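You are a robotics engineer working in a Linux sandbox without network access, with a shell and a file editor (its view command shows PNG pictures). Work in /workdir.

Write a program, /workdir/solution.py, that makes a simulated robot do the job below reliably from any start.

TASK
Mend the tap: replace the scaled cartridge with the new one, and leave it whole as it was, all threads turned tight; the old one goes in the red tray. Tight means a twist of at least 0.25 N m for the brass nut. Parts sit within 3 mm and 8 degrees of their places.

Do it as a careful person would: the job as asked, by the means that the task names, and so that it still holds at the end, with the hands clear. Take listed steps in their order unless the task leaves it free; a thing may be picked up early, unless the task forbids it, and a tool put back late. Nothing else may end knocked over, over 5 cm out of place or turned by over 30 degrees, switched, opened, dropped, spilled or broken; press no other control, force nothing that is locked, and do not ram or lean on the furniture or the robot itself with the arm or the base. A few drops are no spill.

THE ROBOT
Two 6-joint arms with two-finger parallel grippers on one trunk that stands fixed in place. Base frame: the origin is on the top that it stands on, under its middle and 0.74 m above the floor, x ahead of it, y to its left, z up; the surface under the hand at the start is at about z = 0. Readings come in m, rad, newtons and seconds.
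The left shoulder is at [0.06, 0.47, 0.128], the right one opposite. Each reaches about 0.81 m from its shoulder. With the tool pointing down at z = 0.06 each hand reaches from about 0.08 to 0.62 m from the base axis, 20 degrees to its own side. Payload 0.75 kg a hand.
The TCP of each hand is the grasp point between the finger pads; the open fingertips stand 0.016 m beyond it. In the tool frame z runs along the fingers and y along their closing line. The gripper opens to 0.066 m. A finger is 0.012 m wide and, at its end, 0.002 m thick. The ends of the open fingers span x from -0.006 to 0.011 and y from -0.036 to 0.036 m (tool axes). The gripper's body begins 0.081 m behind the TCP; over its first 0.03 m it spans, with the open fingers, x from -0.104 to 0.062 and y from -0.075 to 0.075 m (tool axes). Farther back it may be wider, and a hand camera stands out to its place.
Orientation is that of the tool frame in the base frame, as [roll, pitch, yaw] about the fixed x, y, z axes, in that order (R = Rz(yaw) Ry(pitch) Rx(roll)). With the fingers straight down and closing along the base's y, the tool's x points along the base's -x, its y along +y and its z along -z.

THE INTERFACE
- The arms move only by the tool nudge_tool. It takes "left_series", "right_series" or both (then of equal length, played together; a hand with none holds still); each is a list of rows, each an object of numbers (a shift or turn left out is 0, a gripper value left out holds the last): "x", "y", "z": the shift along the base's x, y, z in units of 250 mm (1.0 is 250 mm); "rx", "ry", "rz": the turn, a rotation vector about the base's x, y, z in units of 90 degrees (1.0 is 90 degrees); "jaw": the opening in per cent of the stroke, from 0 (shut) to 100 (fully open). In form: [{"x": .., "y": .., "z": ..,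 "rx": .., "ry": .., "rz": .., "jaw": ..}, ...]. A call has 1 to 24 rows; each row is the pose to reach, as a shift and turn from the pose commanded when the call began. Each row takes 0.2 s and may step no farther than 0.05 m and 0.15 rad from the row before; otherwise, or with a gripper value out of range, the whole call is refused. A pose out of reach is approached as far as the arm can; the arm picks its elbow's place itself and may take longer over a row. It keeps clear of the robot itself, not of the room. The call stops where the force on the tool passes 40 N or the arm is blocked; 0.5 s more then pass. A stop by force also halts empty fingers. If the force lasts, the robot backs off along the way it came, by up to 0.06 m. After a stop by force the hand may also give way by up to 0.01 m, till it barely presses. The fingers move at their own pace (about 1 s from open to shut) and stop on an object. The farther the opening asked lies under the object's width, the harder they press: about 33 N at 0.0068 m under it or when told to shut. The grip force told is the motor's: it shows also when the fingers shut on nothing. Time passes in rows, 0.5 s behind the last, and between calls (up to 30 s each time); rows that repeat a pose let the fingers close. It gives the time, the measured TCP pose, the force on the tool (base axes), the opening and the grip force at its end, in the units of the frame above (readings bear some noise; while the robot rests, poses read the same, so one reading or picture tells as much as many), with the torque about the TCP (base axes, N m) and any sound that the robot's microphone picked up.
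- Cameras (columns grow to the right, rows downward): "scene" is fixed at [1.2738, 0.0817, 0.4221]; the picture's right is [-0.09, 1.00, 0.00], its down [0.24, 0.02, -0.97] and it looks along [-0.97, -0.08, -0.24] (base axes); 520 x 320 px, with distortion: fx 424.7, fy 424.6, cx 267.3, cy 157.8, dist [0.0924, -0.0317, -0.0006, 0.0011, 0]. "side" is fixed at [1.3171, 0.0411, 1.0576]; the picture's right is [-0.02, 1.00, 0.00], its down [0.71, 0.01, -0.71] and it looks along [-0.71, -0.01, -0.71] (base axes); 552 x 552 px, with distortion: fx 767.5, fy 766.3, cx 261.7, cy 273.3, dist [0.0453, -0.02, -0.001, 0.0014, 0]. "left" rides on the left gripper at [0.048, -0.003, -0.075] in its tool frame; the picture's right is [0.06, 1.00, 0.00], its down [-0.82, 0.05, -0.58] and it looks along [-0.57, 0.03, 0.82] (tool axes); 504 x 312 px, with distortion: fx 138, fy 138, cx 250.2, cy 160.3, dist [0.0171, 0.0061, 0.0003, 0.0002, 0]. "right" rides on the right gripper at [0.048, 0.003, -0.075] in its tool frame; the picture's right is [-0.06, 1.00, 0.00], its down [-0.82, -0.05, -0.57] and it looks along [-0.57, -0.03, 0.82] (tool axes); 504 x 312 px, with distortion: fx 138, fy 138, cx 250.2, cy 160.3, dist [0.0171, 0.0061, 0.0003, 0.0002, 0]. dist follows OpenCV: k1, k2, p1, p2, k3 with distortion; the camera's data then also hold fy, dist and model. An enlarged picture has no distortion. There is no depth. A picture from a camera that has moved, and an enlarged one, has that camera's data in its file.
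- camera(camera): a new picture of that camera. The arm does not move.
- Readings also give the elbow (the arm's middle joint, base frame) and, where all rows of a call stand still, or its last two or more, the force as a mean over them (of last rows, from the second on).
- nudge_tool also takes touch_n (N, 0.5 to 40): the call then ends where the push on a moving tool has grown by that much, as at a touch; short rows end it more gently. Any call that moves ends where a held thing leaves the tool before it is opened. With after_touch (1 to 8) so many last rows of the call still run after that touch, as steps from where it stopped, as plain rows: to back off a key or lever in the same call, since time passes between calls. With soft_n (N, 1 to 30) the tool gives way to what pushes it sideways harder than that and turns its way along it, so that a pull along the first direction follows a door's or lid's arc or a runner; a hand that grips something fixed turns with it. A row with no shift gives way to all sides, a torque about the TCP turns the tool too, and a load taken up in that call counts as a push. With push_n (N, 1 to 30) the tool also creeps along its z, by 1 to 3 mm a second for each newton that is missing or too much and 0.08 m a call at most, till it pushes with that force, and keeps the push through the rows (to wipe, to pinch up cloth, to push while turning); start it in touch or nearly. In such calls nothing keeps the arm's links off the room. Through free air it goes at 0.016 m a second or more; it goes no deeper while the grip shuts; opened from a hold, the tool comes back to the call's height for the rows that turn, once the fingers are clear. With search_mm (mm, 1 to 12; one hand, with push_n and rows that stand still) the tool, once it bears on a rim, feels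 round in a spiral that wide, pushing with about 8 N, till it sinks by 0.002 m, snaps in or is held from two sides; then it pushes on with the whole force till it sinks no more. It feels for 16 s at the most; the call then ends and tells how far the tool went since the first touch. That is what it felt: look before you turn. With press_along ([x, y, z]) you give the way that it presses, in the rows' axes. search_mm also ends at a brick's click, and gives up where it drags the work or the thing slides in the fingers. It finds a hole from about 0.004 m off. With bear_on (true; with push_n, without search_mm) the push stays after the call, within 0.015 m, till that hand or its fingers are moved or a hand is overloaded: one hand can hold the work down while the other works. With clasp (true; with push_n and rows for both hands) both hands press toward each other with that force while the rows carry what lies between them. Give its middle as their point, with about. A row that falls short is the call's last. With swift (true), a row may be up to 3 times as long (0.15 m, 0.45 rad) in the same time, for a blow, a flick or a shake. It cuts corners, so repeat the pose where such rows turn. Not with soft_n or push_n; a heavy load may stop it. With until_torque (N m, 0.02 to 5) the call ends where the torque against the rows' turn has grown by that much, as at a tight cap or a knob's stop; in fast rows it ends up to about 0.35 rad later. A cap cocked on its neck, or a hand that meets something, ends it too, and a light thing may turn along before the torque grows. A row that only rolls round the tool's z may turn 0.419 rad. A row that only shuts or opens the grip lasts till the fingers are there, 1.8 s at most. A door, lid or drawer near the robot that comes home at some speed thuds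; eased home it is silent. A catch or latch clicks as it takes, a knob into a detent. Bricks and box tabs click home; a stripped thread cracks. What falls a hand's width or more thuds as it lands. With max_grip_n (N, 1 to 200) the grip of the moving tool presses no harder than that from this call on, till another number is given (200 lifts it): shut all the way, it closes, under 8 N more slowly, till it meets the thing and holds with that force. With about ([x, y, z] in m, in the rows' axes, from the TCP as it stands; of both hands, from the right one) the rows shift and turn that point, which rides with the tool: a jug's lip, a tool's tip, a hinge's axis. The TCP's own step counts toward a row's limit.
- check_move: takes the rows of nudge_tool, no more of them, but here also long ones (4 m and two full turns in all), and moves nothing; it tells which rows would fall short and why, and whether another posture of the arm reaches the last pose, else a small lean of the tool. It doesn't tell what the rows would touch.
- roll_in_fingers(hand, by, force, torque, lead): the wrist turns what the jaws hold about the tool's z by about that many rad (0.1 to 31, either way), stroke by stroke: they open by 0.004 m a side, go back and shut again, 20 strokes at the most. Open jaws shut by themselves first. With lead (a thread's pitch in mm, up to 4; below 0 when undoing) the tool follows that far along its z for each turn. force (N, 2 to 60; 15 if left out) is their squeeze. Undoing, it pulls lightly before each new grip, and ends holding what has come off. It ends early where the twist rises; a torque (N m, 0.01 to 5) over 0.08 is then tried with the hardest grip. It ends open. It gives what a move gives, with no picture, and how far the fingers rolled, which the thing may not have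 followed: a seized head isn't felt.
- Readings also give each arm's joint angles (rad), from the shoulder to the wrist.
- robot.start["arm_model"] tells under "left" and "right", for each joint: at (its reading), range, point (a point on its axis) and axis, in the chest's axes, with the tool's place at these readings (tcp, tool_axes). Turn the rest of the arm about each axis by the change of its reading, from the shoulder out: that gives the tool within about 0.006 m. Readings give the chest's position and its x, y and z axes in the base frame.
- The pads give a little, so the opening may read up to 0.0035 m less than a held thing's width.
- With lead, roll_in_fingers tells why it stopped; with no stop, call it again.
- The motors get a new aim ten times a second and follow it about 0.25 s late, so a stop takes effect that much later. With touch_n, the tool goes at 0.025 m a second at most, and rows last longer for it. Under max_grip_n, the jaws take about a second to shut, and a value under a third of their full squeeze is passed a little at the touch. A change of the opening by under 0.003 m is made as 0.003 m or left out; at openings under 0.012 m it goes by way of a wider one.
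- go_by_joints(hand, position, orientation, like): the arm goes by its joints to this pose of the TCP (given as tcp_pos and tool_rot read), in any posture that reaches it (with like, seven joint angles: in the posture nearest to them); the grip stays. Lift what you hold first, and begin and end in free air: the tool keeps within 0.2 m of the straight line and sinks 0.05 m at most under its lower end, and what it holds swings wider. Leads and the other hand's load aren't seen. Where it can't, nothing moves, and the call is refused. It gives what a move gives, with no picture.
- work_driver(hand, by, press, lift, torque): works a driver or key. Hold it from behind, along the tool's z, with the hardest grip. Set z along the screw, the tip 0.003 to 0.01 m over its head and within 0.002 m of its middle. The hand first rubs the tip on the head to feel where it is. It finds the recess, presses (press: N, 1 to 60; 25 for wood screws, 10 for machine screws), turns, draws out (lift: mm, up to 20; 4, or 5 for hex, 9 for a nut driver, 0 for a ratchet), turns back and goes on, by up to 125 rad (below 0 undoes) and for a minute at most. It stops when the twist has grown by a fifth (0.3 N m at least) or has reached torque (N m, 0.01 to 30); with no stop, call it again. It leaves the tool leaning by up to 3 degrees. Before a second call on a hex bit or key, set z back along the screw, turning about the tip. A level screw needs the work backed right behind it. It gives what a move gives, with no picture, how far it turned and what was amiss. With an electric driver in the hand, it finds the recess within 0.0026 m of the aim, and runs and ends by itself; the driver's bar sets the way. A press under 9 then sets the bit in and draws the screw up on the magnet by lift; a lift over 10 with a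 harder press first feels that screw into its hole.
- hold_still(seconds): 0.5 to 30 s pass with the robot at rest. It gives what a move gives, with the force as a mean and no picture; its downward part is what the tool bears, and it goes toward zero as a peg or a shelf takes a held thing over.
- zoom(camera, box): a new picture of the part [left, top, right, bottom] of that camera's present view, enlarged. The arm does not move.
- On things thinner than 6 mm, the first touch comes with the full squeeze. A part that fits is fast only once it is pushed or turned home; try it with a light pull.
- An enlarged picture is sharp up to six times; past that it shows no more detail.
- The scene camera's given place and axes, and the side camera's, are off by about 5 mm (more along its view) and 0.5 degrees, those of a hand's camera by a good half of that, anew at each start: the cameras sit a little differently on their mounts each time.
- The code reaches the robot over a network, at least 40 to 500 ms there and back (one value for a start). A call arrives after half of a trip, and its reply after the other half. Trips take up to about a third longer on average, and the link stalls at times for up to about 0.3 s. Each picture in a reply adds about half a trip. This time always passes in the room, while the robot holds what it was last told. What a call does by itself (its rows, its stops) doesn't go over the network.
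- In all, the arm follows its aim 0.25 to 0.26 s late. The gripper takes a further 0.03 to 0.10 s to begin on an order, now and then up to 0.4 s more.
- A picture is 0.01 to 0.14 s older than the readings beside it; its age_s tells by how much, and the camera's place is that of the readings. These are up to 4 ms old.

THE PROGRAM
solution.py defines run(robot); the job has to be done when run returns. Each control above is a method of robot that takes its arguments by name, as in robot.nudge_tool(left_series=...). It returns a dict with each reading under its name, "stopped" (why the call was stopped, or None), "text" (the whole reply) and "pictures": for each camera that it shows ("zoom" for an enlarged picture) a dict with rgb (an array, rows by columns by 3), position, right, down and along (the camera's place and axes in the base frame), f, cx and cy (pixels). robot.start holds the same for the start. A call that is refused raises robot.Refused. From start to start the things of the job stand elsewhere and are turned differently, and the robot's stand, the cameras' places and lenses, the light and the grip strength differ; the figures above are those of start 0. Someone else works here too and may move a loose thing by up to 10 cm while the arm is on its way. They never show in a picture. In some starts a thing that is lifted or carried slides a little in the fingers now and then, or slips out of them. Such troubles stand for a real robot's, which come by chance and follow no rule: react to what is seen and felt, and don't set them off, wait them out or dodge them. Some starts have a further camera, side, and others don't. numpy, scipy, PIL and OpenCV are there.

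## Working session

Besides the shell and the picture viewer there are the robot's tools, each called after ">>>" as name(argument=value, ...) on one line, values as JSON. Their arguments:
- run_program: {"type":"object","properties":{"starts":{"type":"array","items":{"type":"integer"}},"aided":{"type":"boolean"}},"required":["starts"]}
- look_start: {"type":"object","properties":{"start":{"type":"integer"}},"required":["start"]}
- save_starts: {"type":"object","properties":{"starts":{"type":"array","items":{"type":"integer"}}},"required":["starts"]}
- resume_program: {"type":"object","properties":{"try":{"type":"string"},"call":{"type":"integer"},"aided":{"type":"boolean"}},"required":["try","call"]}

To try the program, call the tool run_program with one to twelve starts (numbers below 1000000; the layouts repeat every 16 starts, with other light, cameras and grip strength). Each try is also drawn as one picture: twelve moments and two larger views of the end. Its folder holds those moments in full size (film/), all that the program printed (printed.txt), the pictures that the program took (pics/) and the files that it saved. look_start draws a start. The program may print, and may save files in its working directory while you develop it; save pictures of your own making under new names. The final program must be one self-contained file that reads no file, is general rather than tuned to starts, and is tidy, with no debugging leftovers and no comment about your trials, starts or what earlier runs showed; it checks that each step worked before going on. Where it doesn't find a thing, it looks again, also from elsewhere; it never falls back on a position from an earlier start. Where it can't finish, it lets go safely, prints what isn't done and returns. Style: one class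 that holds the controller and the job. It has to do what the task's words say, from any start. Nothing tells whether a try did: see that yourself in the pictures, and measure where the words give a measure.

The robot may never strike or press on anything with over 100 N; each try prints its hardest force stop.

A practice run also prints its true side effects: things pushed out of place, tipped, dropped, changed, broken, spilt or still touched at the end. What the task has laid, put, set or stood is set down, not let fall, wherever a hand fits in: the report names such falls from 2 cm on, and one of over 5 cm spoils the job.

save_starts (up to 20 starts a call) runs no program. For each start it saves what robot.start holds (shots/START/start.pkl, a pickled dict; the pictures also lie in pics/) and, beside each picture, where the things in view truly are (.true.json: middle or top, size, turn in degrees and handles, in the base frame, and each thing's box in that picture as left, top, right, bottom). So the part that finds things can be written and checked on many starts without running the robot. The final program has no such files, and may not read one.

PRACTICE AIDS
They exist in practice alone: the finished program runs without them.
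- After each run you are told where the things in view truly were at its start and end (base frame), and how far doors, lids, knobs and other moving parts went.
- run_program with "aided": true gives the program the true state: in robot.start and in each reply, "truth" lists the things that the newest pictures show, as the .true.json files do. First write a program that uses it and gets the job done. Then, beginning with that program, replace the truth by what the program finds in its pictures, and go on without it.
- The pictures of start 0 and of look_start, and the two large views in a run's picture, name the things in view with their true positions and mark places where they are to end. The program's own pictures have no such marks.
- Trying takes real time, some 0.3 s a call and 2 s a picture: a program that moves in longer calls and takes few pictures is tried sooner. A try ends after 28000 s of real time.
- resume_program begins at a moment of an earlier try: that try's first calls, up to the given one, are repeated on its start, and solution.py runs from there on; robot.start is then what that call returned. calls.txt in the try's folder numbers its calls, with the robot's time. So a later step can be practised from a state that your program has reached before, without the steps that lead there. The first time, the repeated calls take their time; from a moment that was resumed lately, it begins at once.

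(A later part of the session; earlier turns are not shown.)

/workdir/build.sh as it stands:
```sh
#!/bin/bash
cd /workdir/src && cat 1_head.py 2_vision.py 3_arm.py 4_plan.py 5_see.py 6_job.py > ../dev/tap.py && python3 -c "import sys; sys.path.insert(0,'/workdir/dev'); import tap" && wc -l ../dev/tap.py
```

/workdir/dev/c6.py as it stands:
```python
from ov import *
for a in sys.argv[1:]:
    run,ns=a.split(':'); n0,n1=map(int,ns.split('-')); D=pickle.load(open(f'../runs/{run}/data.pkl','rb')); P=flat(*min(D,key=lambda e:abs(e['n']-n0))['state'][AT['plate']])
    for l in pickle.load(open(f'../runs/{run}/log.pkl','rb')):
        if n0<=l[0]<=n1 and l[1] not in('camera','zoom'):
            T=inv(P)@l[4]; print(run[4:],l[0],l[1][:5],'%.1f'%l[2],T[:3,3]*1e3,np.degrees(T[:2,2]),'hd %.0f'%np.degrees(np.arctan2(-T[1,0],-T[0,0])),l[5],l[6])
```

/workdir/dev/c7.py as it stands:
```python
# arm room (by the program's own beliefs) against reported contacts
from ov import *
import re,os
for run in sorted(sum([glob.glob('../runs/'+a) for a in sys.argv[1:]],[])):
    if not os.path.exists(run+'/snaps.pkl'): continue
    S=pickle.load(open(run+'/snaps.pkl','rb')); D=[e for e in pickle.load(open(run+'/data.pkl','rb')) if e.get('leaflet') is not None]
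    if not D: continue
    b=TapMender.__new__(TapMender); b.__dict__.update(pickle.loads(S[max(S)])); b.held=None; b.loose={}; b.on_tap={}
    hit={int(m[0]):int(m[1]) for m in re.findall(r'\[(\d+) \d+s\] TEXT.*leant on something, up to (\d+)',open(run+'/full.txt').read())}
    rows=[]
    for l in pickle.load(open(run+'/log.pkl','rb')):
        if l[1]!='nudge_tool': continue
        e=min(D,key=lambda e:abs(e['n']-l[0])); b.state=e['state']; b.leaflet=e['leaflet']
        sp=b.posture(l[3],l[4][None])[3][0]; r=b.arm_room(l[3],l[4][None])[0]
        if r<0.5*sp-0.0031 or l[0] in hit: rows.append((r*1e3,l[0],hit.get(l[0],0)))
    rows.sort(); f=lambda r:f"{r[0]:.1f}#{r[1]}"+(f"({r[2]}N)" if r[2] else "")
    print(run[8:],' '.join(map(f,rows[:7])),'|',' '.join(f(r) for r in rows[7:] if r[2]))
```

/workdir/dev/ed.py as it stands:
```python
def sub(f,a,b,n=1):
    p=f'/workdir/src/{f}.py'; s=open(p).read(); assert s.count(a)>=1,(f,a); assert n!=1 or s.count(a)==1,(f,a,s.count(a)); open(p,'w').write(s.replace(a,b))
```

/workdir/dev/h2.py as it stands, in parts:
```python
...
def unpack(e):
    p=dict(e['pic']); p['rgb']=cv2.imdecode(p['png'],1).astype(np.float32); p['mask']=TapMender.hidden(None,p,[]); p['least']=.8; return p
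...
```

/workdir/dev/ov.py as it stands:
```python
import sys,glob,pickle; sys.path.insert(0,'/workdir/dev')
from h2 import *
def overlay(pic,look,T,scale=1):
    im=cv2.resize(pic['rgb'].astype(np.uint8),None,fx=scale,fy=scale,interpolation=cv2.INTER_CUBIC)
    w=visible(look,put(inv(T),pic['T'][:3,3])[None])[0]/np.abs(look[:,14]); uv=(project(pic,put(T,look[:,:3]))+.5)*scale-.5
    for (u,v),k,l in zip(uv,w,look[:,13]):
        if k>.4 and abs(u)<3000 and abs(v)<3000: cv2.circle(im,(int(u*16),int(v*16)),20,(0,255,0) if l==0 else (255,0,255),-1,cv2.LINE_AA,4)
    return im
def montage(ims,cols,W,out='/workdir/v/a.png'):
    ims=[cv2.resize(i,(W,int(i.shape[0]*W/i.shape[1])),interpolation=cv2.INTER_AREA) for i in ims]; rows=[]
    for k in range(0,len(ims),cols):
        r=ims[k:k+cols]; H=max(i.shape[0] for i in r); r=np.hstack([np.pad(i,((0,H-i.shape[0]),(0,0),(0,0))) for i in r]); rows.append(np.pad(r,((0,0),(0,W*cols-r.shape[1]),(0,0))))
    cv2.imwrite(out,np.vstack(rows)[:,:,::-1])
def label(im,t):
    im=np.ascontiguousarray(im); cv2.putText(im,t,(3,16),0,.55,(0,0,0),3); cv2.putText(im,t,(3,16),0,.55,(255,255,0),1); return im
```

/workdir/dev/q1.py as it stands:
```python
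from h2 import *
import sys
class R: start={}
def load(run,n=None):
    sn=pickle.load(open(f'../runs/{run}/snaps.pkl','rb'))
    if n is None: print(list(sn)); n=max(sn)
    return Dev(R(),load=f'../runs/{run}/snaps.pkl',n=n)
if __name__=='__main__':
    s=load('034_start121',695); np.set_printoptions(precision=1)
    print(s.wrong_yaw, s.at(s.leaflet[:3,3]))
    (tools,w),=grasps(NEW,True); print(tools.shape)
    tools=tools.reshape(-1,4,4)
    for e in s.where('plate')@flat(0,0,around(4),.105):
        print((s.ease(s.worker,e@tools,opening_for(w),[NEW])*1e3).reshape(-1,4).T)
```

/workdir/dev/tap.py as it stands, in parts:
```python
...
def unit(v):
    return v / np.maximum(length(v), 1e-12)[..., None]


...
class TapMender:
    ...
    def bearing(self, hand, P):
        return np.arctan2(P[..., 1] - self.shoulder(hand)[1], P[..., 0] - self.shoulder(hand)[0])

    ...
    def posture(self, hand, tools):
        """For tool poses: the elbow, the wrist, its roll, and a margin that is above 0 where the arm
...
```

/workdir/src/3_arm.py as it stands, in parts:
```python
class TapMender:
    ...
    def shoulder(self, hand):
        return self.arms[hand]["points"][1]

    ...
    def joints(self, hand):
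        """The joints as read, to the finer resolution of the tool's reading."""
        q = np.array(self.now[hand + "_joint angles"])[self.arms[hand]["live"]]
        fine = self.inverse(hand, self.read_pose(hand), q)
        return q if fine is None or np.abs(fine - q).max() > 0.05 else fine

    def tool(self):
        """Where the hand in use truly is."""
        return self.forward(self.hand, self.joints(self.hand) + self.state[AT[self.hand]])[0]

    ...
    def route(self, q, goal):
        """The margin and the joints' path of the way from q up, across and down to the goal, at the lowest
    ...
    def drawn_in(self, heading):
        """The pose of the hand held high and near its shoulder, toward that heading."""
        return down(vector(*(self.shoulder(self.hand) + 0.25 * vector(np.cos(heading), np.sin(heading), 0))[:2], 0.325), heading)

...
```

```bash
cd /workdir/dev; export OMP_NUM_THREADS=1 OPENBLAS_NUM_THREADS=1; python3 - <<'E'
from ed import sub
sub('3_arm','''            out, there = self.route(self.joints(self.hand), self.drawn_in(self.bearing(self.hand, np.zeros(3))))
            back, on = self.route(there[-1], goal)
            if min(out, back) > margin + 0.004:
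                margin, path = min(out, back), there + on
''','''            least, detour = np.inf, [self.joints(self.hand)]
            for stop in [self.drawn_in(self.bearing(self.hand, T[:3, 3])) for T in (self.tool(), goal)] + [goal]:
                room, leg = self.route(detour[-1], stop)
                least, detour = min(least, room), detour + leg
            if least > margin + 0.004:
                margin, path = least, detour
''')
E
../build.sh; (python3 r12.py 037_start149 88 600 & python3 r12.py 037_start150 $(python3 -c "
import pickle;print(sorted(pickle.load(open('../runs/037_start150/snaps.pkl','rb')))[5])") 600; wait)
```

```text
1843 ../dev/tap.py
  left no clear way [-0.09 -0.13  0.07] [ 0.41 -0.39 -0.83] [0.21 0.04 0.2 ] [ 0.09 -0.12 -0.99]
  left no clear way [0.19 0.02 0.07] [ 0.07 -0.13 -0.99] [-0.09 -0.13  0.07] [ 0.41 -0.39 -0.83]
  left no clear way [-0.09 -0.13  0.07] [ 0.41 -0.39 -0.83] [0.27 0.04 0.07] [ 0.15 -0.25 -0.96]
  left no clear way [0.42 0.19 0.1 ] [ 0.15 -0.26 -0.96] [-0.09 -0.13  0.07] [ 0.41 -0.39 -0.83]
037_start150 left 1059 600 fail old/new [5. 4.] time 0.01671452760696411 0.7410895824432373
  right no clear way [ 0.05 -0.25  0.2 ] [ 0.  0. -1.] [0.12 0.06 0.2 ] [-0.41  0.39 -0.83]
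037_start150 right 1934 600 fail old/new [40.  1.] time 0.0808705985546112 0.9712402820587158
  left no clear way [ 0.07 -0.17  0.2 ] [-0.09 -0.56 -0.83] [0.14 0.03 0.2 ] [-0.07 -0.13 -0.99]
037_start149 left 984 600 fail old/new [2. 1.] time 0.015728421608606973 0.6931264400482178
037_start149 right 1893 600 fail old/new [49.  0.] time 0.08682347456614177 0.908118724822998
```

>>> run_program(starts=[149,151,153,154,155,156,157,158,159,160,165,166], aided=true)

```text
start 149: the program ran to its end; ended at 672 s after 373 calls; force stops 0; side effects: none; picture: runs/038_start149/film.png
truly, at the start (base frame, m): new cartridge middle [0.356, 0.052, 0.039], turned 97.0 degrees; cover dome middle [0.262, -0.099, 0.104], turned 45.0 degrees; tap lever middle [0.287, -0.073, 0.14], turned 45.0 degrees; red tray top [0.12, -0.205, 0.012], turned 45.0 degrees; tap body middle [0.281, -0.079, 0.054], turned 45.0 degrees; blue work mat middle [0.276, -0.092, 0.004], turned 45.0 degrees; folded t-shirt middle [0.361, 0.675, 0.036], turned 46.0 degrees; red tray middle [0.12, -0.205, 0.018], turned 45.0 degrees; folded t-shirt middle [0.365, 0.667, 0.015], turned 44.0 degrees; pile board middle [0.366, 0.666, 0.003], turned 45.0 degrees; tap leaflet middle [0.226, 0.195, 0.133], turned 49.0 degrees
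truly, at the end (base frame, m): new cartridge middle [0.262, -0.1, 0.105], turned 45.0 degrees; cover dome middle [0.261, -0.099, 0.104], turned 48.0 degrees; tap lever middle [0.287, -0.073, 0.14], turned 46.0 degrees; scaled cartridge middle [0.125, -0.212, 0.043], turned 75.0 degrees; red tray top [0.12, -0.205, 0.012], turned 45.0 degrees; tap leaflet middle [0.226, 0.195, 0.133], turned 49.0 degrees; red tray middle [0.12, -0.205, 0.018], turned 45.0 degrees; tap body middle [0.281, -0.079, 0.054], turned 45.0 degrees; blue work mat middle [0.276, -0.092, 0.004], turned 45.0 degrees; folded t-shirt middle [0.361, 0.675, 0.036], turned 46.0 degrees
The tap is mended.
[373 671s] end; cpu 42 s

start 151: the program ran to its end; ended at 726 s after 457 calls; force stops 0; side effects: none; picture: runs/038_start151/film.png
truly, at the start (base frame, m): new cartridge middle [0.408, 0.084, 0.039], turned 116.0 degrees; cover dome middle [0.453, -0.092, 0.104], turned 135.0 degrees; tap lever middle [0.427, -0.066, 0.14], turned 135.0 degrees; red tray top [0.559, -0.233, 0.012], turned 135.0 degrees; tap leaflet middle [0.205, -0.201, 0.133], turned 135.0 degrees; tap body middle [0.433, -0.072, 0.054], turned 135.0 degrees; blue work mat middle [0.445, -0.078, 0.004], turned 135.0 degrees; red tray middle [0.559, -0.233, 0.018], turned 135.0 degrees
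truly, at the end (base frame, m): new cartridge middle [0.453, -0.092, 0.105], turned 134.0 degrees; cover dome middle [0.453, -0.092, 0.104], turned 135.0 degrees; tap lever middle [0.428, -0.066, 0.14], turned 134.0 degrees; scaled cartridge middle [0.556, -0.239, 0.043], turned 105.0 degrees; red tray top [0.559, -0.233, 0.012], turned 135.0 degrees; tap leaflet middle [0.205, -0.201, 0.133], turned 135.0 degrees; charcoal towel middle [0.089, -0.709, 0.408], its own corners [[0.239, -0.838, 0.268], [-0.034, -0.573, 0.265], [-0.056, -0.581, 0.271], [0.202, -0.849, 0.265]], 9% lying open; tap body middle [0.433, -0.072, 0.054], turned 135.0 degrees; yellow t-shirt middle [0.348, -0.652, 0.036], its own corners (two of the hem, then the upper outer ends) [[0.398, -0.581, 0.006], [0.357, -0.649, 0.005], [0.244, -0.616, 0.005], [0.441, -0.664, 0.005]], the middle of its top edge [0.265, -0.696, 0.006], 20% lying open; washing tub middle [0.342, -0.645, 0.043], turned 135.0 degrees; red tray middle [0.559, -0.233, 0.018], turned 135.0 degrees
the new cartridge sits too high
The tap is mended.
[457 726s] end; cpu 50 s

start 153: the program ran to its end; ended at 929 s after 504 calls; force stops 0; side effects: none; picture: runs/038_start153/film.png
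truly, at the start (base frame, m): new cartridge middle [0.491, 0.108, 0.017], turned 127.0 degrees; cover dome middle [0.453, -0.092, 0.104], turned 135.0 degrees; tap lever middle [0.427, -0.066, 0.14], turned 135.0 degrees; red tray top [0.559, -0.233, 0.012], turned 135.0 degrees; tap leaflet middle [0.186, -0.24, 0.133], turned 130.0 degrees; tap body middle [0.433, -0.072, 0.054], turned 135.0 degrees; blue work mat middle [0.445, -0.078, 0.004], turned 135.0 degrees; red tray middle [0.559, -0.233, 0.018], turned 135.0 degrees
truly, at the end (base frame, m): new cartridge middle [0.455, -0.092, 0.105], turned -44.0 degrees; cover dome middle [0.456, -0.092, 0.104], turned 144.0 degrees; tap lever middle [0.429, -0.067, 0.14], turned 136.0 degrees; scaled cartridge middle [0.557, -0.24, 0.043], turned 105.0 degrees; red tray top [0.559, -0.233, 0.012], turned 135.0 degrees; tap leaflet middle [0.186, -0.24, 0.133], turned 130.0 degrees; charcoal towel middle [0.089, -0.709, 0.408], its own corners [[0.239, -0.838, 0.268], [-0.034, -0.573, 0.265], [-0.056, -0.581, 0.271], [0.202, -0.849, 0.265]], 9% lying open; yellow t-shirt middle [0.348, -0.652, 0.036], its own corners (two of the hem, then the upper outer ends) [[0.398, -0.581, 0.006], [0.357, -0.649, 0.005], [0.244, -0.616, 0.005], [0.441, -0.664, 0.005]], the middle of its top edge [0.265, -0.696, 0.006], 20% lying open; tap body middle [0.435, -0.073, 0.054], turned 136.0 degrees; washing tub middle [0.342, -0.645, 0.043], turned 135.0 degrees; red tray middle [0.559, -0.233, 0.018], turned 135.0 degrees
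the new cartridge slipped out of the fingers
The tap is mended.
[504 928s] end; cpu 74 s

start 154: the program ran to its end; ended at 823 s after 503 calls; force stops 0; side effects: none; picture: runs/038_start154/film.png
truly, at the start (base frame, m): new cartridge middle [0.331, 0.025, 0.039], turned -37.0 degrees; cover dome middle [0.453, -0.092, 0.104], turned 135.0 degrees; tap lever middle [0.427, -0.066, 0.14], turned 135.0 degrees; red tray top [0.559, -0.233, 0.012], turned 135.0 degrees; tap leaflet middle [0.206, -0.248, 0.133], turned 131.0 degrees; tap body middle [0.433, -0.072, 0.054], turned 135.0 degrees; blue work mat middle [0.445, -0.078, 0.004], turned 135.0 degrees; red tray middle [0.559, -0.233, 0.018], turned 135.0 degrees
truly, at the end (base frame, m): new cartridge middle [0.454, -0.092, 0.105], turned -45.0 degrees; cover dome middle [0.454, -0.092, 0.104], turned 135.0 degrees; tap lever middle [0.429, -0.066, 0.14], turned 133.0 degrees; scaled cartridge middle [0.555, -0.241, 0.043], turned 105.0 degrees; red tray top [0.559, -0.233, 0.012], turned 135.0 degrees; tap leaflet middle [0.206, -0.248, 0.133], turned 131.0 degrees; charcoal towel middle [0.089, -0.709, 0.408], its own corners [[0.239, -0.838, 0.268], [-0.033, -0.573, 0.265], [-0.055, -0.581, 0.271], [0.202, -0.849, 0.265]], 9% lying open; yellow t-shirt middle [0.348, -0.652, 0.036], its own corners (two of the hem, then the upper outer ends) [[0.398, -0.581, 0.006], [0.357, -0.649, 0.005], [0.244, -0.616, 0.005], [0.441, -0.664, 0.005]], the middle of its top edge [0.265, -0.696, 0.006], 20% lying open; tap body middle [0.434, -0.073, 0.054], turned 135.0 degrees; washing tub middle [0.342, -0.645, 0.043], turned 135.0 degrees; red tray middle [0.559, -0.233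, 0.018], turned 135.0 degrees
the new cartridge sits too high
the new cartridge is to be taken another way
The tap is mended.
[503 823s] end; cpu 54 s

start 155: the program ran to its end; ended at 755 s after 466 calls; force stops 0; side effects: none; picture: runs/038_start155/film.png
truly, at the start (base frame, m): new cartridge middle [0.448, 0.07, 0.039], turned 86.0 degrees; cover dome middle [0.453, -0.092, 0.104], turned 135.0 degrees; tap lever middle [0.427, -0.066, 0.14], turned 135.0 degrees; red tray top [0.559, -0.233, 0.012], turned 135.0 degrees; tap leaflet middle [0.189, -0.217, 0.133], turned 136.0 degrees; tap body middle [0.433, -0.072, 0.054], turned 135.0 degrees; blue work mat middle [0.445, -0.078, 0.004], turned 135.0 degrees; red tray middle [0.559, -0.233, 0.018], turned 135.0 degrees
truly, at the end (base frame, m): new cartridge middle [0.455, -0.092, 0.105], turned 136.0 degrees; cover dome middle [0.455, -0.092, 0.104], turned 134.0 degrees; tap lever middle [0.429, -0.067, 0.14], turned 136.0 degrees; scaled cartridge middle [0.552, -0.242, 0.043], turned 105.0 degrees; red tray top [0.559, -0.233, 0.012], turned 135.0 degrees; tap leaflet middle [0.189, -0.217, 0.133], turned 136.0 degrees; yellow t-shirt middle [0.348, -0.652, 0.036], its own corners (two of the hem, then the upper outer ends) [[0.398, -0.581, 0.006], [0.357, -0.649, 0.005], [0.244, -0.616, 0.005], [0.441, -0.664, 0.005]], the middle of its top edge [0.265, -0.696, 0.006], 20% lying open; washing tub middle [0.342, -0.645, 0.043], turned 135.0 degrees; tap body middle [0.435, -0.072, 0.054], turned 136.0 degrees; red tray middle [0.559, -0.233, 0.018], turned 135.0 degrees
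the new cartridge sits too high
The tap is mended.
[466 755s] end; cpu 50 s

start 156: the program ran to its end; ended at 809 s after 464 calls; force stops 0; side effects: none; picture: runs/038_start156/film.png
truly, at the start (base frame, m): new cartridge middle [0.331, 0.147, 0.039], turned 65.0 degrees; cover dome middle [0.453, -0.092, 0.104], turned 135.0 degrees; tap lever middle [0.427, -0.066, 0.14], turned 135.0 degrees; red tray top [0.559, -0.233, 0.012], turned 135.0 degrees; tap leaflet middle [0.196, -0.211, 0.133], turned 140.0 degrees; tap body middle [0.433, -0.072, 0.054], turned 135.0 degrees; blue work mat middle [0.445, -0.078, 0.004], turned 135.0 degrees; red tray middle [0.559, -0.233, 0.018], turned 135.0 degrees
truly, at the end (base frame, m): new cartridge middle [0.453, -0.092, 0.105], turned 135.0 degrees; cover dome middle [0.454, -0.091, 0.104], turned 135.0 degrees; tap lever middle [0.428, -0.066, 0.14], turned 135.0 degrees; scaled cartridge middle [0.552, -0.241, 0.043], turned 104.0 degrees; red tray top [0.559, -0.233, 0.012], turned 135.0 degrees; tap leaflet middle [0.196, -0.211, 0.133], turned 140.0 degrees; charcoal towel middle [0.089, -0.709, 0.408], its own corners [[0.239, -0.838, 0.268], [-0.034, -0.573, 0.265], [-0.056, -0.581, 0.271], [0.202, -0.849, 0.265]], 9% lying open; yellow t-shirt middle [0.348, -0.652, 0.036], its own corners (two of the hem, then the upper outer ends) [[0.398, -0.581, 0.006], [0.357, -0.649, 0.005], [0.244, -0.616, 0.005], [0.441, -0.664, 0.005]], the middle of its top edge [0.265, -0.696, 0.006], 20% lying open; tap body middle [0.434, -0.072, 0.054], turned 136.0 degrees; washing tub middle [0.342, -0.645, 0.043], turned 135.0 degrees; red tray middle [0.559, -0.233, 0.018], turned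 135.0 degrees
the new cartridge sits too high
The tap is mended.
[464 809s] end; cpu 49 s

start 157: the program ran to its end; ended at 745 s after 425 calls; force stops 0; side effects: none; picture: runs/038_start157/film.png
truly, at the start (base frame, m): new cartridge middle [0.344, 0.043, 0.039], turned -31.0 degrees; cover dome middle [0.453, -0.092, 0.104], turned 135.0 degrees; tap lever middle [0.427, -0.066, 0.14], turned 135.0 degrees; red tray top [0.559, -0.233, 0.012], turned 135.0 degrees; tap leaflet middle [0.298, -0.248, 0.133], turned 135.0 degrees; tap body middle [0.433, -0.072, 0.054], turned 135.0 degrees; blue work mat middle [0.445, -0.078, 0.004], turned 135.0 degrees; red tray middle [0.559, -0.233, 0.018], turned 135.0 degrees
truly, at the end (base frame, m): new cartridge middle [0.453, -0.091, 0.105], turned -44.0 degrees; cover dome middle [0.453, -0.091, 0.104], turned 134.0 degrees; tap lever middle [0.427, -0.067, 0.14], turned 136.0 degrees; scaled cartridge middle [0.555, -0.24, 0.043], turned 105.0 degrees; red tray top [0.559, -0.233, 0.012], turned 135.0 degrees; tap leaflet middle [0.298, -0.248, 0.133], turned 135.0 degrees; yellow t-shirt middle [0.348, -0.652, 0.036], its own corners (two of the hem, then the upper outer ends) [[0.398, -0.581, 0.006], [0.357, -0.649, 0.005], [0.244, -0.616, 0.005], [0.441, -0.664, 0.005]], the middle of its top edge [0.265, -0.696, 0.006], 20% lying open; washing tub middle [0.342, -0.645, 0.043], turned 135.0 degrees; tap body middle [0.433, -0.072, 0.054], turned 135.0 degrees; red tray middle [0.559, -0.233, 0.018], turned 135.0 degrees
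[36 90s] TEXT nudge_tool ['the right upper arm leant on something, up to 11 N']
[40 96s] TEXT nudge_tool ['the right upper arm leant on something, up to 6 N']
The tap is mended.
[425 744s] end; cpu 50 s

start 158: the program ran to its end; ended at 666 s after 417 calls; force stops 0; side effects: none; picture: runs/038_start158/film.png
truly, at the start (base frame, m): new cartridge middle [0.314, 0.018, 0.039], turned -59.0 degrees; cover dome middle [0.453, -0.092, 0.104], turned 135.0 degrees; tap lever middle [0.427, -0.066, 0.14], turned 135.0 degrees; red tray top [0.559, -0.233, 0.012], turned 135.0 degrees; tap leaflet middle [0.189, -0.236, 0.133], turned 127.0 degrees; tap body middle [0.433, -0.072, 0.054], turned 135.0 degrees; blue work mat middle [0.445, -0.078, 0.004], turned 135.0 degrees; red tray middle [0.559, -0.233, 0.018], turned 135.0 degrees
truly, at the end (base frame, m): new cartridge middle [0.453, -0.093, 0.105], turned -45.0 degrees; cover dome middle [0.453, -0.092, 0.104], turned 106.0 degrees; tap lever middle [0.427, -0.067, 0.14], turned 135.0 degrees; scaled cartridge middle [0.552, -0.24, 0.043], turned 105.0 degrees; red tray top [0.559, -0.233, 0.012], turned 135.0 degrees; tap leaflet middle [0.189, -0.236, 0.133], turned 127.0 degrees; charcoal towel middle [0.089, -0.709, 0.408], its own corners [[0.239, -0.838, 0.268], [-0.034, -0.573, 0.265], [-0.055, -0.581, 0.271], [0.202, -0.849, 0.265]], 9% lying open; tap body middle [0.433, -0.073, 0.054], turned 135.0 degrees; yellow t-shirt middle [0.348, -0.652, 0.036], its own corners (two of the hem, then the upper outer ends) [[0.398, -0.581, 0.006], [0.357, -0.649, 0.005], [0.244, -0.616, 0.005], [0.441, -0.664, 0.005]], the middle of its top edge [0.265, -0.696, 0.006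], 20% lying open; washing tub middle [0.342, -0.645, 0.043], turned 135.0 degrees; red tray middle [0.559, -0.233, 0.018], turned 135.0 degrees
the nut isn't where it was
The tap is mended.
[417 666s] end; cpu 52 s

start 159: the program ran to its end; ended at 825 s after 454 calls; force stops 0; side effects: none; picture: runs/038_start159/film.png
truly, at the start (base frame, m): new cartridge middle [0.448, 0.154, 0.017], turned -68.0 degrees; cover dome middle [0.453, -0.092, 0.104], turned 135.0 degrees; tap lever middle [0.427, -0.066, 0.14], turned 135.0 degrees; red tray top [0.559, -0.233, 0.012], turned 135.0 degrees; tap leaflet middle [0.212, -0.2, 0.133], turned 131.0 degrees; tap body middle [0.433, -0.072, 0.054], turned 135.0 degrees; blue work mat middle [0.445, -0.078, 0.004], turned 135.0 degrees; red tray middle [0.559, -0.233, 0.018], turned 135.0 degrees
truly, at the end (base frame, m): new cartridge middle [0.453, -0.091, 0.105], turned 136.0 degrees; cover dome middle [0.454, -0.092, 0.104], turned 54.0 degrees; tap lever middle [0.428, -0.066, 0.14], turned 134.0 degrees; scaled cartridge middle [0.554, -0.241, 0.043], turned 106.0 degrees; red tray top [0.559, -0.233, 0.012], turned 135.0 degrees; tap leaflet middle [0.212, -0.2, 0.133], turned 131.0 degrees; charcoal towel middle [0.089, -0.709, 0.408], its own corners [[0.239, -0.838, 0.268], [-0.034, -0.573, 0.265], [-0.055, -0.581, 0.271], [0.202, -0.849, 0.265]], 9% lying open; yellow t-shirt middle [0.348, -0.652, 0.036], its own corners (two of the hem, then the upper outer ends) [[0.398, -0.581, 0.006], [0.357, -0.649, 0.005], [0.244, -0.616, 0.005], [0.441, -0.664, 0.005]], the middle of its top edge [0.265, -0.696, 0.006], 20% lying open; washing tub middle [0.342, -0.645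, 0.043], turned 135.0 degrees; tap body middle [0.433, -0.072, 0.054], turned 135.0 degrees; red tray middle [0.559, -0.233, 0.018], turned 135.0 degrees
the new cartridge is to be taken another way
the new cartridge is to be taken another way
the dome isn't where it was
The tap is mended.
[454 825s] end; cpu 57 s

start 160: the program ran to its end; ended at 593 s after 390 calls; force stops 0; side effects: none; picture: runs/038_start160/film.png
truly, at the start (base frame, m): new cartridge middle [0.331, 0.107, 0.039], turned 154.0 degrees; cover dome middle [0.453, -0.092, 0.104], turned 135.0 degrees; tap lever middle [0.427, -0.066, 0.14], turned 135.0 degrees; red tray top [0.559, -0.233, 0.012], turned 135.0 degrees; tap leaflet middle [0.196, -0.208, 0.133], turned 148.0 degrees; tap body middle [0.433, -0.072, 0.054], turned 135.0 degrees; blue work mat middle [0.445, -0.078, 0.004], turned 135.0 degrees
truly, at the end (base frame, m): new cartridge middle [0.453, -0.092, 0.105], turned 136.0 degrees; cover dome middle [0.454, -0.092, 0.104], turned 105.0 degrees; tap lever middle [0.428, -0.065, 0.14], turned 133.0 degrees; scaled cartridge middle [0.554, -0.241, 0.043], turned 105.0 degrees; red tray top [0.559, -0.233, 0.012], turned 135.0 degrees; tap leaflet middle [0.196, -0.208, 0.133], turned 148.0 degrees; charcoal towel middle [0.089, -0.709, 0.408], its own corners [[0.239, -0.838, 0.268], [-0.034, -0.573, 0.265], [-0.056, -0.581, 0.271], [0.202, -0.849, 0.265]], 9% lying open; yellow t-shirt middle [0.348, -0.652, 0.036], its own corners (two of the hem, then the upper outer ends) [[0.398, -0.581, 0.006], [0.357, -0.649, 0.005], [0.244, -0.616, 0.005], [0.441, -0.664, 0.005]], the middle of its top edge [0.265, -0.696, 0.006], 20% lying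 open; washing tub middle [0.342, -0.645, 0.043], turned 135.0 degrees; tap body middle [0.433, -0.072, 0.054], turned 135.0 degrees; red tray middle [0.559, -0.233, 0.018], turned 135.0 degrees
The tap is mended.
[390 593s] end; cpu 44 s

start 165: the program ran to its end; ended at 690 s after 397 calls; force stops 0; side effects: none; picture: runs/038_start165/film.png
truly, at the start (base frame, m): new cartridge middle [0.356, 0.052, 0.039], turned 97.0 degrees; cover dome middle [0.262, -0.099, 0.104], turned 45.0 degrees; tap lever middle [0.287, -0.073, 0.14], turned 45.0 degrees; red tray top [0.12, -0.205, 0.012], turned 45.0 degrees; tap body middle [0.281, -0.079, 0.054], turned 45.0 degrees; blue work mat middle [0.276, -0.092, 0.004], turned 45.0 degrees; folded t-shirt middle [0.361, 0.675, 0.036], turned 46.0 degrees; red tray middle [0.12, -0.205, 0.018], turned 45.0 degrees; folded t-shirt middle [0.365, 0.667, 0.015], turned 44.0 degrees; pile board middle [0.366, 0.666, 0.003], turned 45.0 degrees; tap leaflet middle [0.226, 0.195, 0.133], turned 49.0 degrees
truly, at the end (base frame, m): new cartridge middle [0.261, -0.099, 0.105], turned 45.0 degrees; cover dome middle [0.261, -0.099, 0.104], turned 45.0 degrees; tap lever middle [0.286, -0.073, 0.14], turned 46.0 degrees; scaled cartridge middle [0.125, -0.212, 0.043], turned 75.0 degrees; red tray top [0.12, -0.205, 0.012], turned 45.0 degrees; tap leaflet middle [0.226, 0.195, 0.133], turned 49.0 degrees; red tray middle [0.12, -0.205, 0.018], turned 45.0 degrees; tap body middle [0.281, -0.08, 0.054], turned 45.0 degrees; blue work mat middle [0.276, -0.092, 0.004], turned 45.0 degrees; folded t-shirt middle [0.361, 0.675, 0.036], turned 46.0 degrees
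The tap is mended.
[397 690s] end; cpu 44 s

start 166: the program ran to its end; ended at 633 s after 413 calls; force stops 0; side effects: none; picture: runs/038_start166/film.png
truly, at the start (base frame, m): new cartridge middle [0.426, 0.054, 0.039], turned 103.0 degrees; cover dome middle [0.262, -0.099, 0.104], turned 45.0 degrees; tap lever middle [0.287, -0.073, 0.14], turned 45.0 degrees; red tray top [0.12, -0.205, 0.012], turned 45.0 degrees; folded t-shirt middle [0.361, 0.675, 0.036], turned 46.0 degrees; tap body middle [0.281, -0.079, 0.054], turned 45.0 degrees; folded t-shirt middle [0.365, 0.667, 0.015], turned 44.0 degrees; red tray middle [0.12, -0.205, 0.018], turned 45.0 degrees; pile board middle [0.366, 0.666, 0.003], turned 45.0 degrees; blue work mat middle [0.276, -0.092, 0.004], turned 45.0 degrees; tap leaflet middle [0.21, 0.204, 0.133], turned 36.0 degrees
truly, at the end (base frame, m): new cartridge middle [0.261, -0.101, 0.105], turned 46.0 degrees; cover dome middle [0.26, -0.101, 0.104], turned 47.0 degrees; tap lever middle [0.285, -0.075, 0.14], turned 47.0 degrees; scaled cartridge middle [0.123, -0.21, 0.043], turned 76.0 degrees; red tray top [0.12, -0.205, 0.012], turned 45.0 degrees; tap leaflet middle [0.21, 0.204, 0.133], turned 36.0 degrees; red tray middle [0.12, -0.205, 0.018], turned 45.0 degrees; tap body middle [0.28, -0.082, 0.054], turned 46.0 degrees; blue work mat middle [0.276, -0.092, 0.004], turned 45.0 degrees; folded t-shirt middle [0.361, 0.675, 0.036], turned 46.0 degrees
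The tap is mended.
[413 633s] end; cpu 45 s
```

```bash
cd /workdir/dev; export OMP_NUM_THREADS=1 OPENBLAS_NUM_THREADS=1; head -22 ../runs/038_start157/full.txt | cut -c1-170; python3 c7.py '038_start157' '036_start141' '038_start151'; python3 c6.py 038_start157:30-50; grep -h "leant" ../runs/03[3-8]*/full.txt | wc -l;  grep -l "leant" ../runs/03[3-8]*/full.txt
```

```text
[0 0s] ===== survey
[0 0s] leaflet err [-3.2  2.2] -0.2
[5 12s] reg  [ 1.7  4.3 -2.1] [(79, 84), (39, 39), (38, 56)]
[10 24s] ===== stow new cartridge
[12 24s] search new cartridge [64 -5  0]
[19 41s] suspects: truth [172 -18  39] tilt 0 rank 2 off 45 
[28 55s] examine new cartridge 0.32 spot [59 37 44] tilt 149/0 err [  57.7 -100.6   -7.5] yaw -20
[33 80s] reg BAD [-1.1  0.8 -1.1] [(14, 84), (0, 61), (0, 49)]
[33 80s] find_again plate [0. 0.]
[33 80s] find_again tray [0. 0.]
[36 90s] TEXT nudge_tool ['the right upper arm leant on something, up to 11 N']
[37 90s] reg BAD [-0.2  0.3 -1. ] [(7, 87), (0, 24), (0, 13)]
[37 90s] find_again plate [0. 0.]
[39 90s] examine new cartridge 0.00 spot [148 165  20] 
[40 96s] TEXT nudge_tool ['the right upper arm leant on something, up to 6 N']
[43 106s] reg BAD [-3.2 -1.5  3. ] [(64, 91), (6, 54), (32, 50)]
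[43 106s] reg BAD [  4.7 -15.2   0.1] [(64, 90), (10, 58), (26, 46)]
[43 106s] find_again plate [0. 0.]
[49 114s] examine new cartridge 0.76 spot [217 -18  28] tilt 0/0 err [-0.   0.3  0.8] yaw 5
[49 114s] ===== take_off lever
[51 114s] leaflet err [-1.5  2.9] -0.5
[56 139s] seen lever 0.65 rise -0.6 tilt 0/0 err [-0.5 -0.8 -1.1] yaw 0
036_start141 9.2#65 9.3#66 9.3#67 9.8#2 9.8#4 9.8#8 9.8#9 | 
038_start151 9.8#2 9.8#3 9.8#5 9.8#9 9.8#10 9.8#14 9.8#16 | 
038_start157 4.2#2 4.2#4 4.2#6 4.2#8 4.2#9 4.2#13 4.2#14 | 4.2#36(11N) 4.2#40(6N)
start157 30 nudge 71.5 [219.3 257.3 393. ] [ -4.9 -17.5] hd -88 0.066 [-0.4, 4.5, 3.6]
start157 31 nudge 75.7 [246.8 367.6 356.2] [ -9.6 -19.9] hd -116 0.066 [-1.1, 2.3, 2.6]
start157 32 nudge 79.9 [244.4 368.5 138.6] [ -9.4 -20.1] hd -115 0.066 [0.0, -1.0, -1.6]
start157 35 nudge 85.2 [130.2 357.4 204.4] [  1.  -15.5] hd -89 0.066 [-0.2, 2.8, 2.7]
start157 36 nudge 89.5 [ 71.4 375.5 136.6] [  7.6 -20.9] hd -69 0.066 [0.4, 1.2, -0.5]
start157 40 nudge 96.3 [ 86.4 320.9 293. ] [  5.2 -21.7] hd -77 0.066 [0.2, -0.8, -1.7]
start157 41 nudge 101.1 [216.3  25.4 270.8] [ -5.6 -27.2] hd -115 0.066 [-1.1, -5.4, -2.8]
start157 42 nudge 105.6 [227.5   3.1 144.9] [ -9.5 -20. ] hd -116 0.066 [1.6, 3.9, 1.1]
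start157 45 nudge 110.2 [207.8  -0.7 129.7] [  7.4 -11. ] hd -61 0.066 [-0.9, -0.6, 0.1]
start157 46 nudge 113.6 [197.3  -6.8 137.9] [20.1 -8.3] hd -24 0.066 [0.6, 0.0, -1.2]
2
../runs/038_start157/full.txt
```

```bash
cd /workdir/dev; export OMP_NUM_THREADS=1 OPENBLAS_NUM_THREADS=1; cat > r13.py <<'E'
from q1 import *
import glob
np.set_printoptions(precision=3)
s=load('038_start157',49)
for l in pickle.load(open('../runs/038_start157/log.pkl','rb')):
    if 29<=l[0]<=41 and l[1]=='nudge_tool': e,w,r,sp=s.posture('right',l[4][None]); print(l[0],l[4][:3,3],'elbow',e[0],'wrist',w[0],sp)
for h in (.5,1.2,1.7):
    s.hand='right'; e,w,r,sp=s.posture('right',s.drawn_in(h)[None]); print(h,e[0],w[0],sp)
# how far back the elbow went in all runs
R=[]
for f in sorted(glob.glob('../runs/03[3-8]*/log.pkl')):
    L=[l for l in pickle.load(open(f,'rb')) if l[1]=='nudge_tool']
    for hand in s.arms:
        T=np.array([l[4] for l in L if l[3]==hand])
        if not len(T): continue
        e,w,r,sp=s.posture(hand,T); way=unit((w-s.shoulder(hand))*[1,1,0]); back=dot(e-s.shoulder(hand),way); i=back.argmin()
        R.append((back[i].round(3),f.split('/')[2],hand,e[i]))
R.sort(key=lambda r:r[0]); 
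for r in R[:14]: print(*r)
E
python3 r13.py; python3 -c "
from ov import *
import json
ims=[cv2.imread(f)[:,:,::-1] for f in ['../start0/pics/000_scene.png','../start0/pics/000_side.png']]
D=[e for e in pickle.load(open('../runs/038_start157/data.pkl','rb')) if e['pic']['camera'] in('scene','side') and e['kind']=='wide'][:2]
montage([unpack(e)['rgb'].astype(np.uint8) for e in D],2,800)"
```

```text
Traceback (most recent call last):
  File "/workdir/dev/r13.py", line 4, in <module>
    s=load('038_start157',49)
  File "/workdir/dev/q1.py", line 7, in load
    return Dev(R(),load=f'../runs/{run}/snaps.pkl',n=n)
  File "/workdir/dev/h2.py", line 20, in __init__
    s.__dict__.update(pickle.loads(pickle.load(open(load,'rb'))[n])); s.robot=robot
                                   ~~~~~~~~~~~~~~~~~~~~~~~~~~~~^^^
KeyError: 49
```

View /workdir/runs/038_start157/film.png

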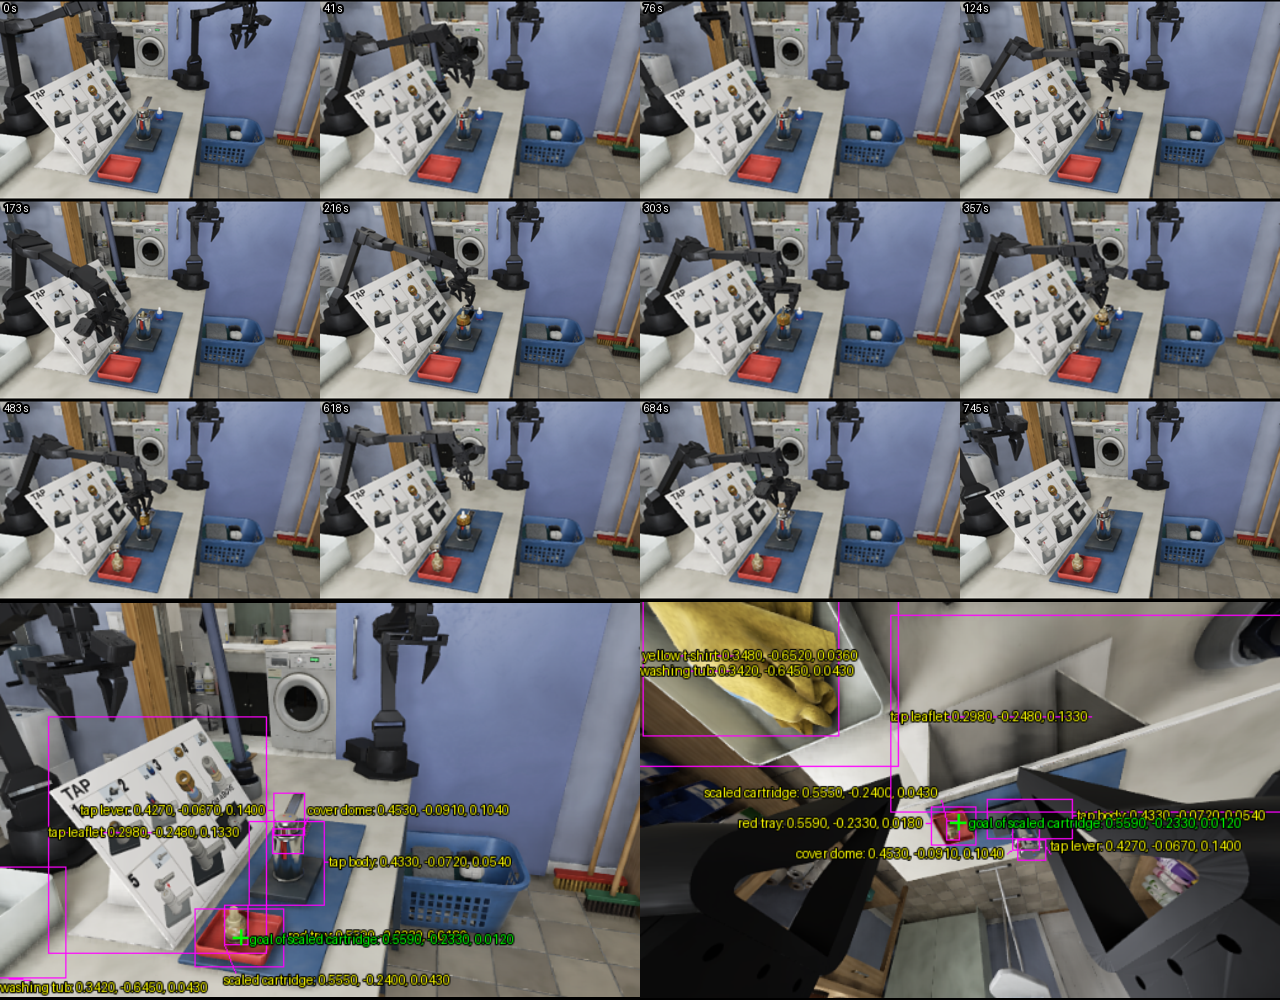

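```bash
cd /workdir/dev; export OMP_NUM_THREADS=1 OPENBLAS_NUM_THREADS=1; sed -i "s/load('038_start157',49)/load('038_start157')/" r13.py; python3 r13.py; python3 - <<'E'
import json,glob
for f in glob.glob('../shots/*/pics/*true.json')[:400]:
    for t in json.load(open(f)) if isinstance(json.load(open(f)),list) else json.load(open(f)).get('things',[]):
        k=t.get('name')
        g=globals().setdefault('S',{}); g.setdefault((k,tuple(round(x,1) for x in t.get('centre',t.get('top',[0])))),t)
for k,t in S.items():
    if not any(w in k[0] for w in('cartridge','tap ','tray','dome','mat','nut')): print(k[0],t.get('centre'),t.get('size'),t.get('yaw'))
E
```

```text
[0, 12, 51, 79, 105, 172, 197, 236, 278, 329, 369, 411, 423]
29 [ 0.39  -0.133  0.393] elbow [ 0.157 -0.371  0.401] wrist [ 0.329 -0.196  0.573] [0.012]
30 [ 0.116 -0.116  0.393] elbow [ 0.06  -0.402  0.426] wrist [ 0.061 -0.146  0.583] [0.042]
31 [ 0.019 -0.174  0.356] elbow [ 0.054 -0.457  0.434] wrist [-0.054 -0.199  0.541] [0.048]
32 [ 0.02  -0.176  0.139] elbow [ 0.055 -0.459  0.434] wrist [-0.053 -0.202  0.323] [0.133]
35 [ 0.108 -0.249  0.204] elbow [ 0.052 -0.589  0.41 ] wrist [ 0.072 -0.29   0.397] [0.144]
36 [ 0.136 -0.304  0.137] elbow [-0.019 -0.644  0.367] wrist [ 0.103 -0.374  0.321] [0.04]
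40 [ 0.165 -0.255  0.293] elbow [ 0.009 -0.589  0.405] wrist [ 0.123 -0.321  0.477] [0.151]
41 [0.283 0.045 0.271] elbow [ 0.117 -0.283  0.363] wrist [ 0.202 -0.007  0.446] [0.021]
0.5 [ 0.031 -0.486  0.432] [ 0.279 -0.35   0.533] [0.051]
1.2 [ 0.048 -0.5    0.432] [ 0.15  -0.237  0.533] [0.051]
1.7 [ 0.064 -0.502  0.432] [ 0.028 -0.222  0.533] [0.051]
-0.249 033_start101 right [ 0.149 -0.702  0.306]
-0.191 038_start157 right [-0.019 -0.644  0.367]
-0.113 034_start118 right [-0.016 -0.554  0.412]
-0.108 034_start117 right [ 0.005 -0.563  0.414]
-0.098 037_start149 right [ 0.019 -0.559  0.418]
-0.073 038_start149 right [ 0.021 -0.532  0.425]
-0.072 036_start133 right [ 0.021 -0.53   0.425]
-0.07 038_start165 right [ 0.022 -0.529  0.426]
-0.069 037_start134 right [ 0.022 -0.528  0.426]
-0.066 033_start102 right [ 0.023 -0.525  0.427]
-0.066 036_start134 right [ 0.023 -0.525  0.427]
-0.066 038_start166 right [ 0.024 -0.525  0.427]
-0.065 037_start150 right [ 0.024 -0.524  0.427]
-0.042 033_start105 left [0.022 0.487 0.431]
folded t-shirt [0.361, 0.675, 0.036] [0.189, 0.229, 0.021] 46.0
pile board [0.366, 0.666, 0.003] [0.224, 0.244, 0.005] 45.0
drawer front [0.298, -0.205, -0.107] [0.022, 0.144, 0.07] -45.0
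siphon cap [0.269, -0.105, -0.122] [0.028, 0.028, 0.039] -45.0
```

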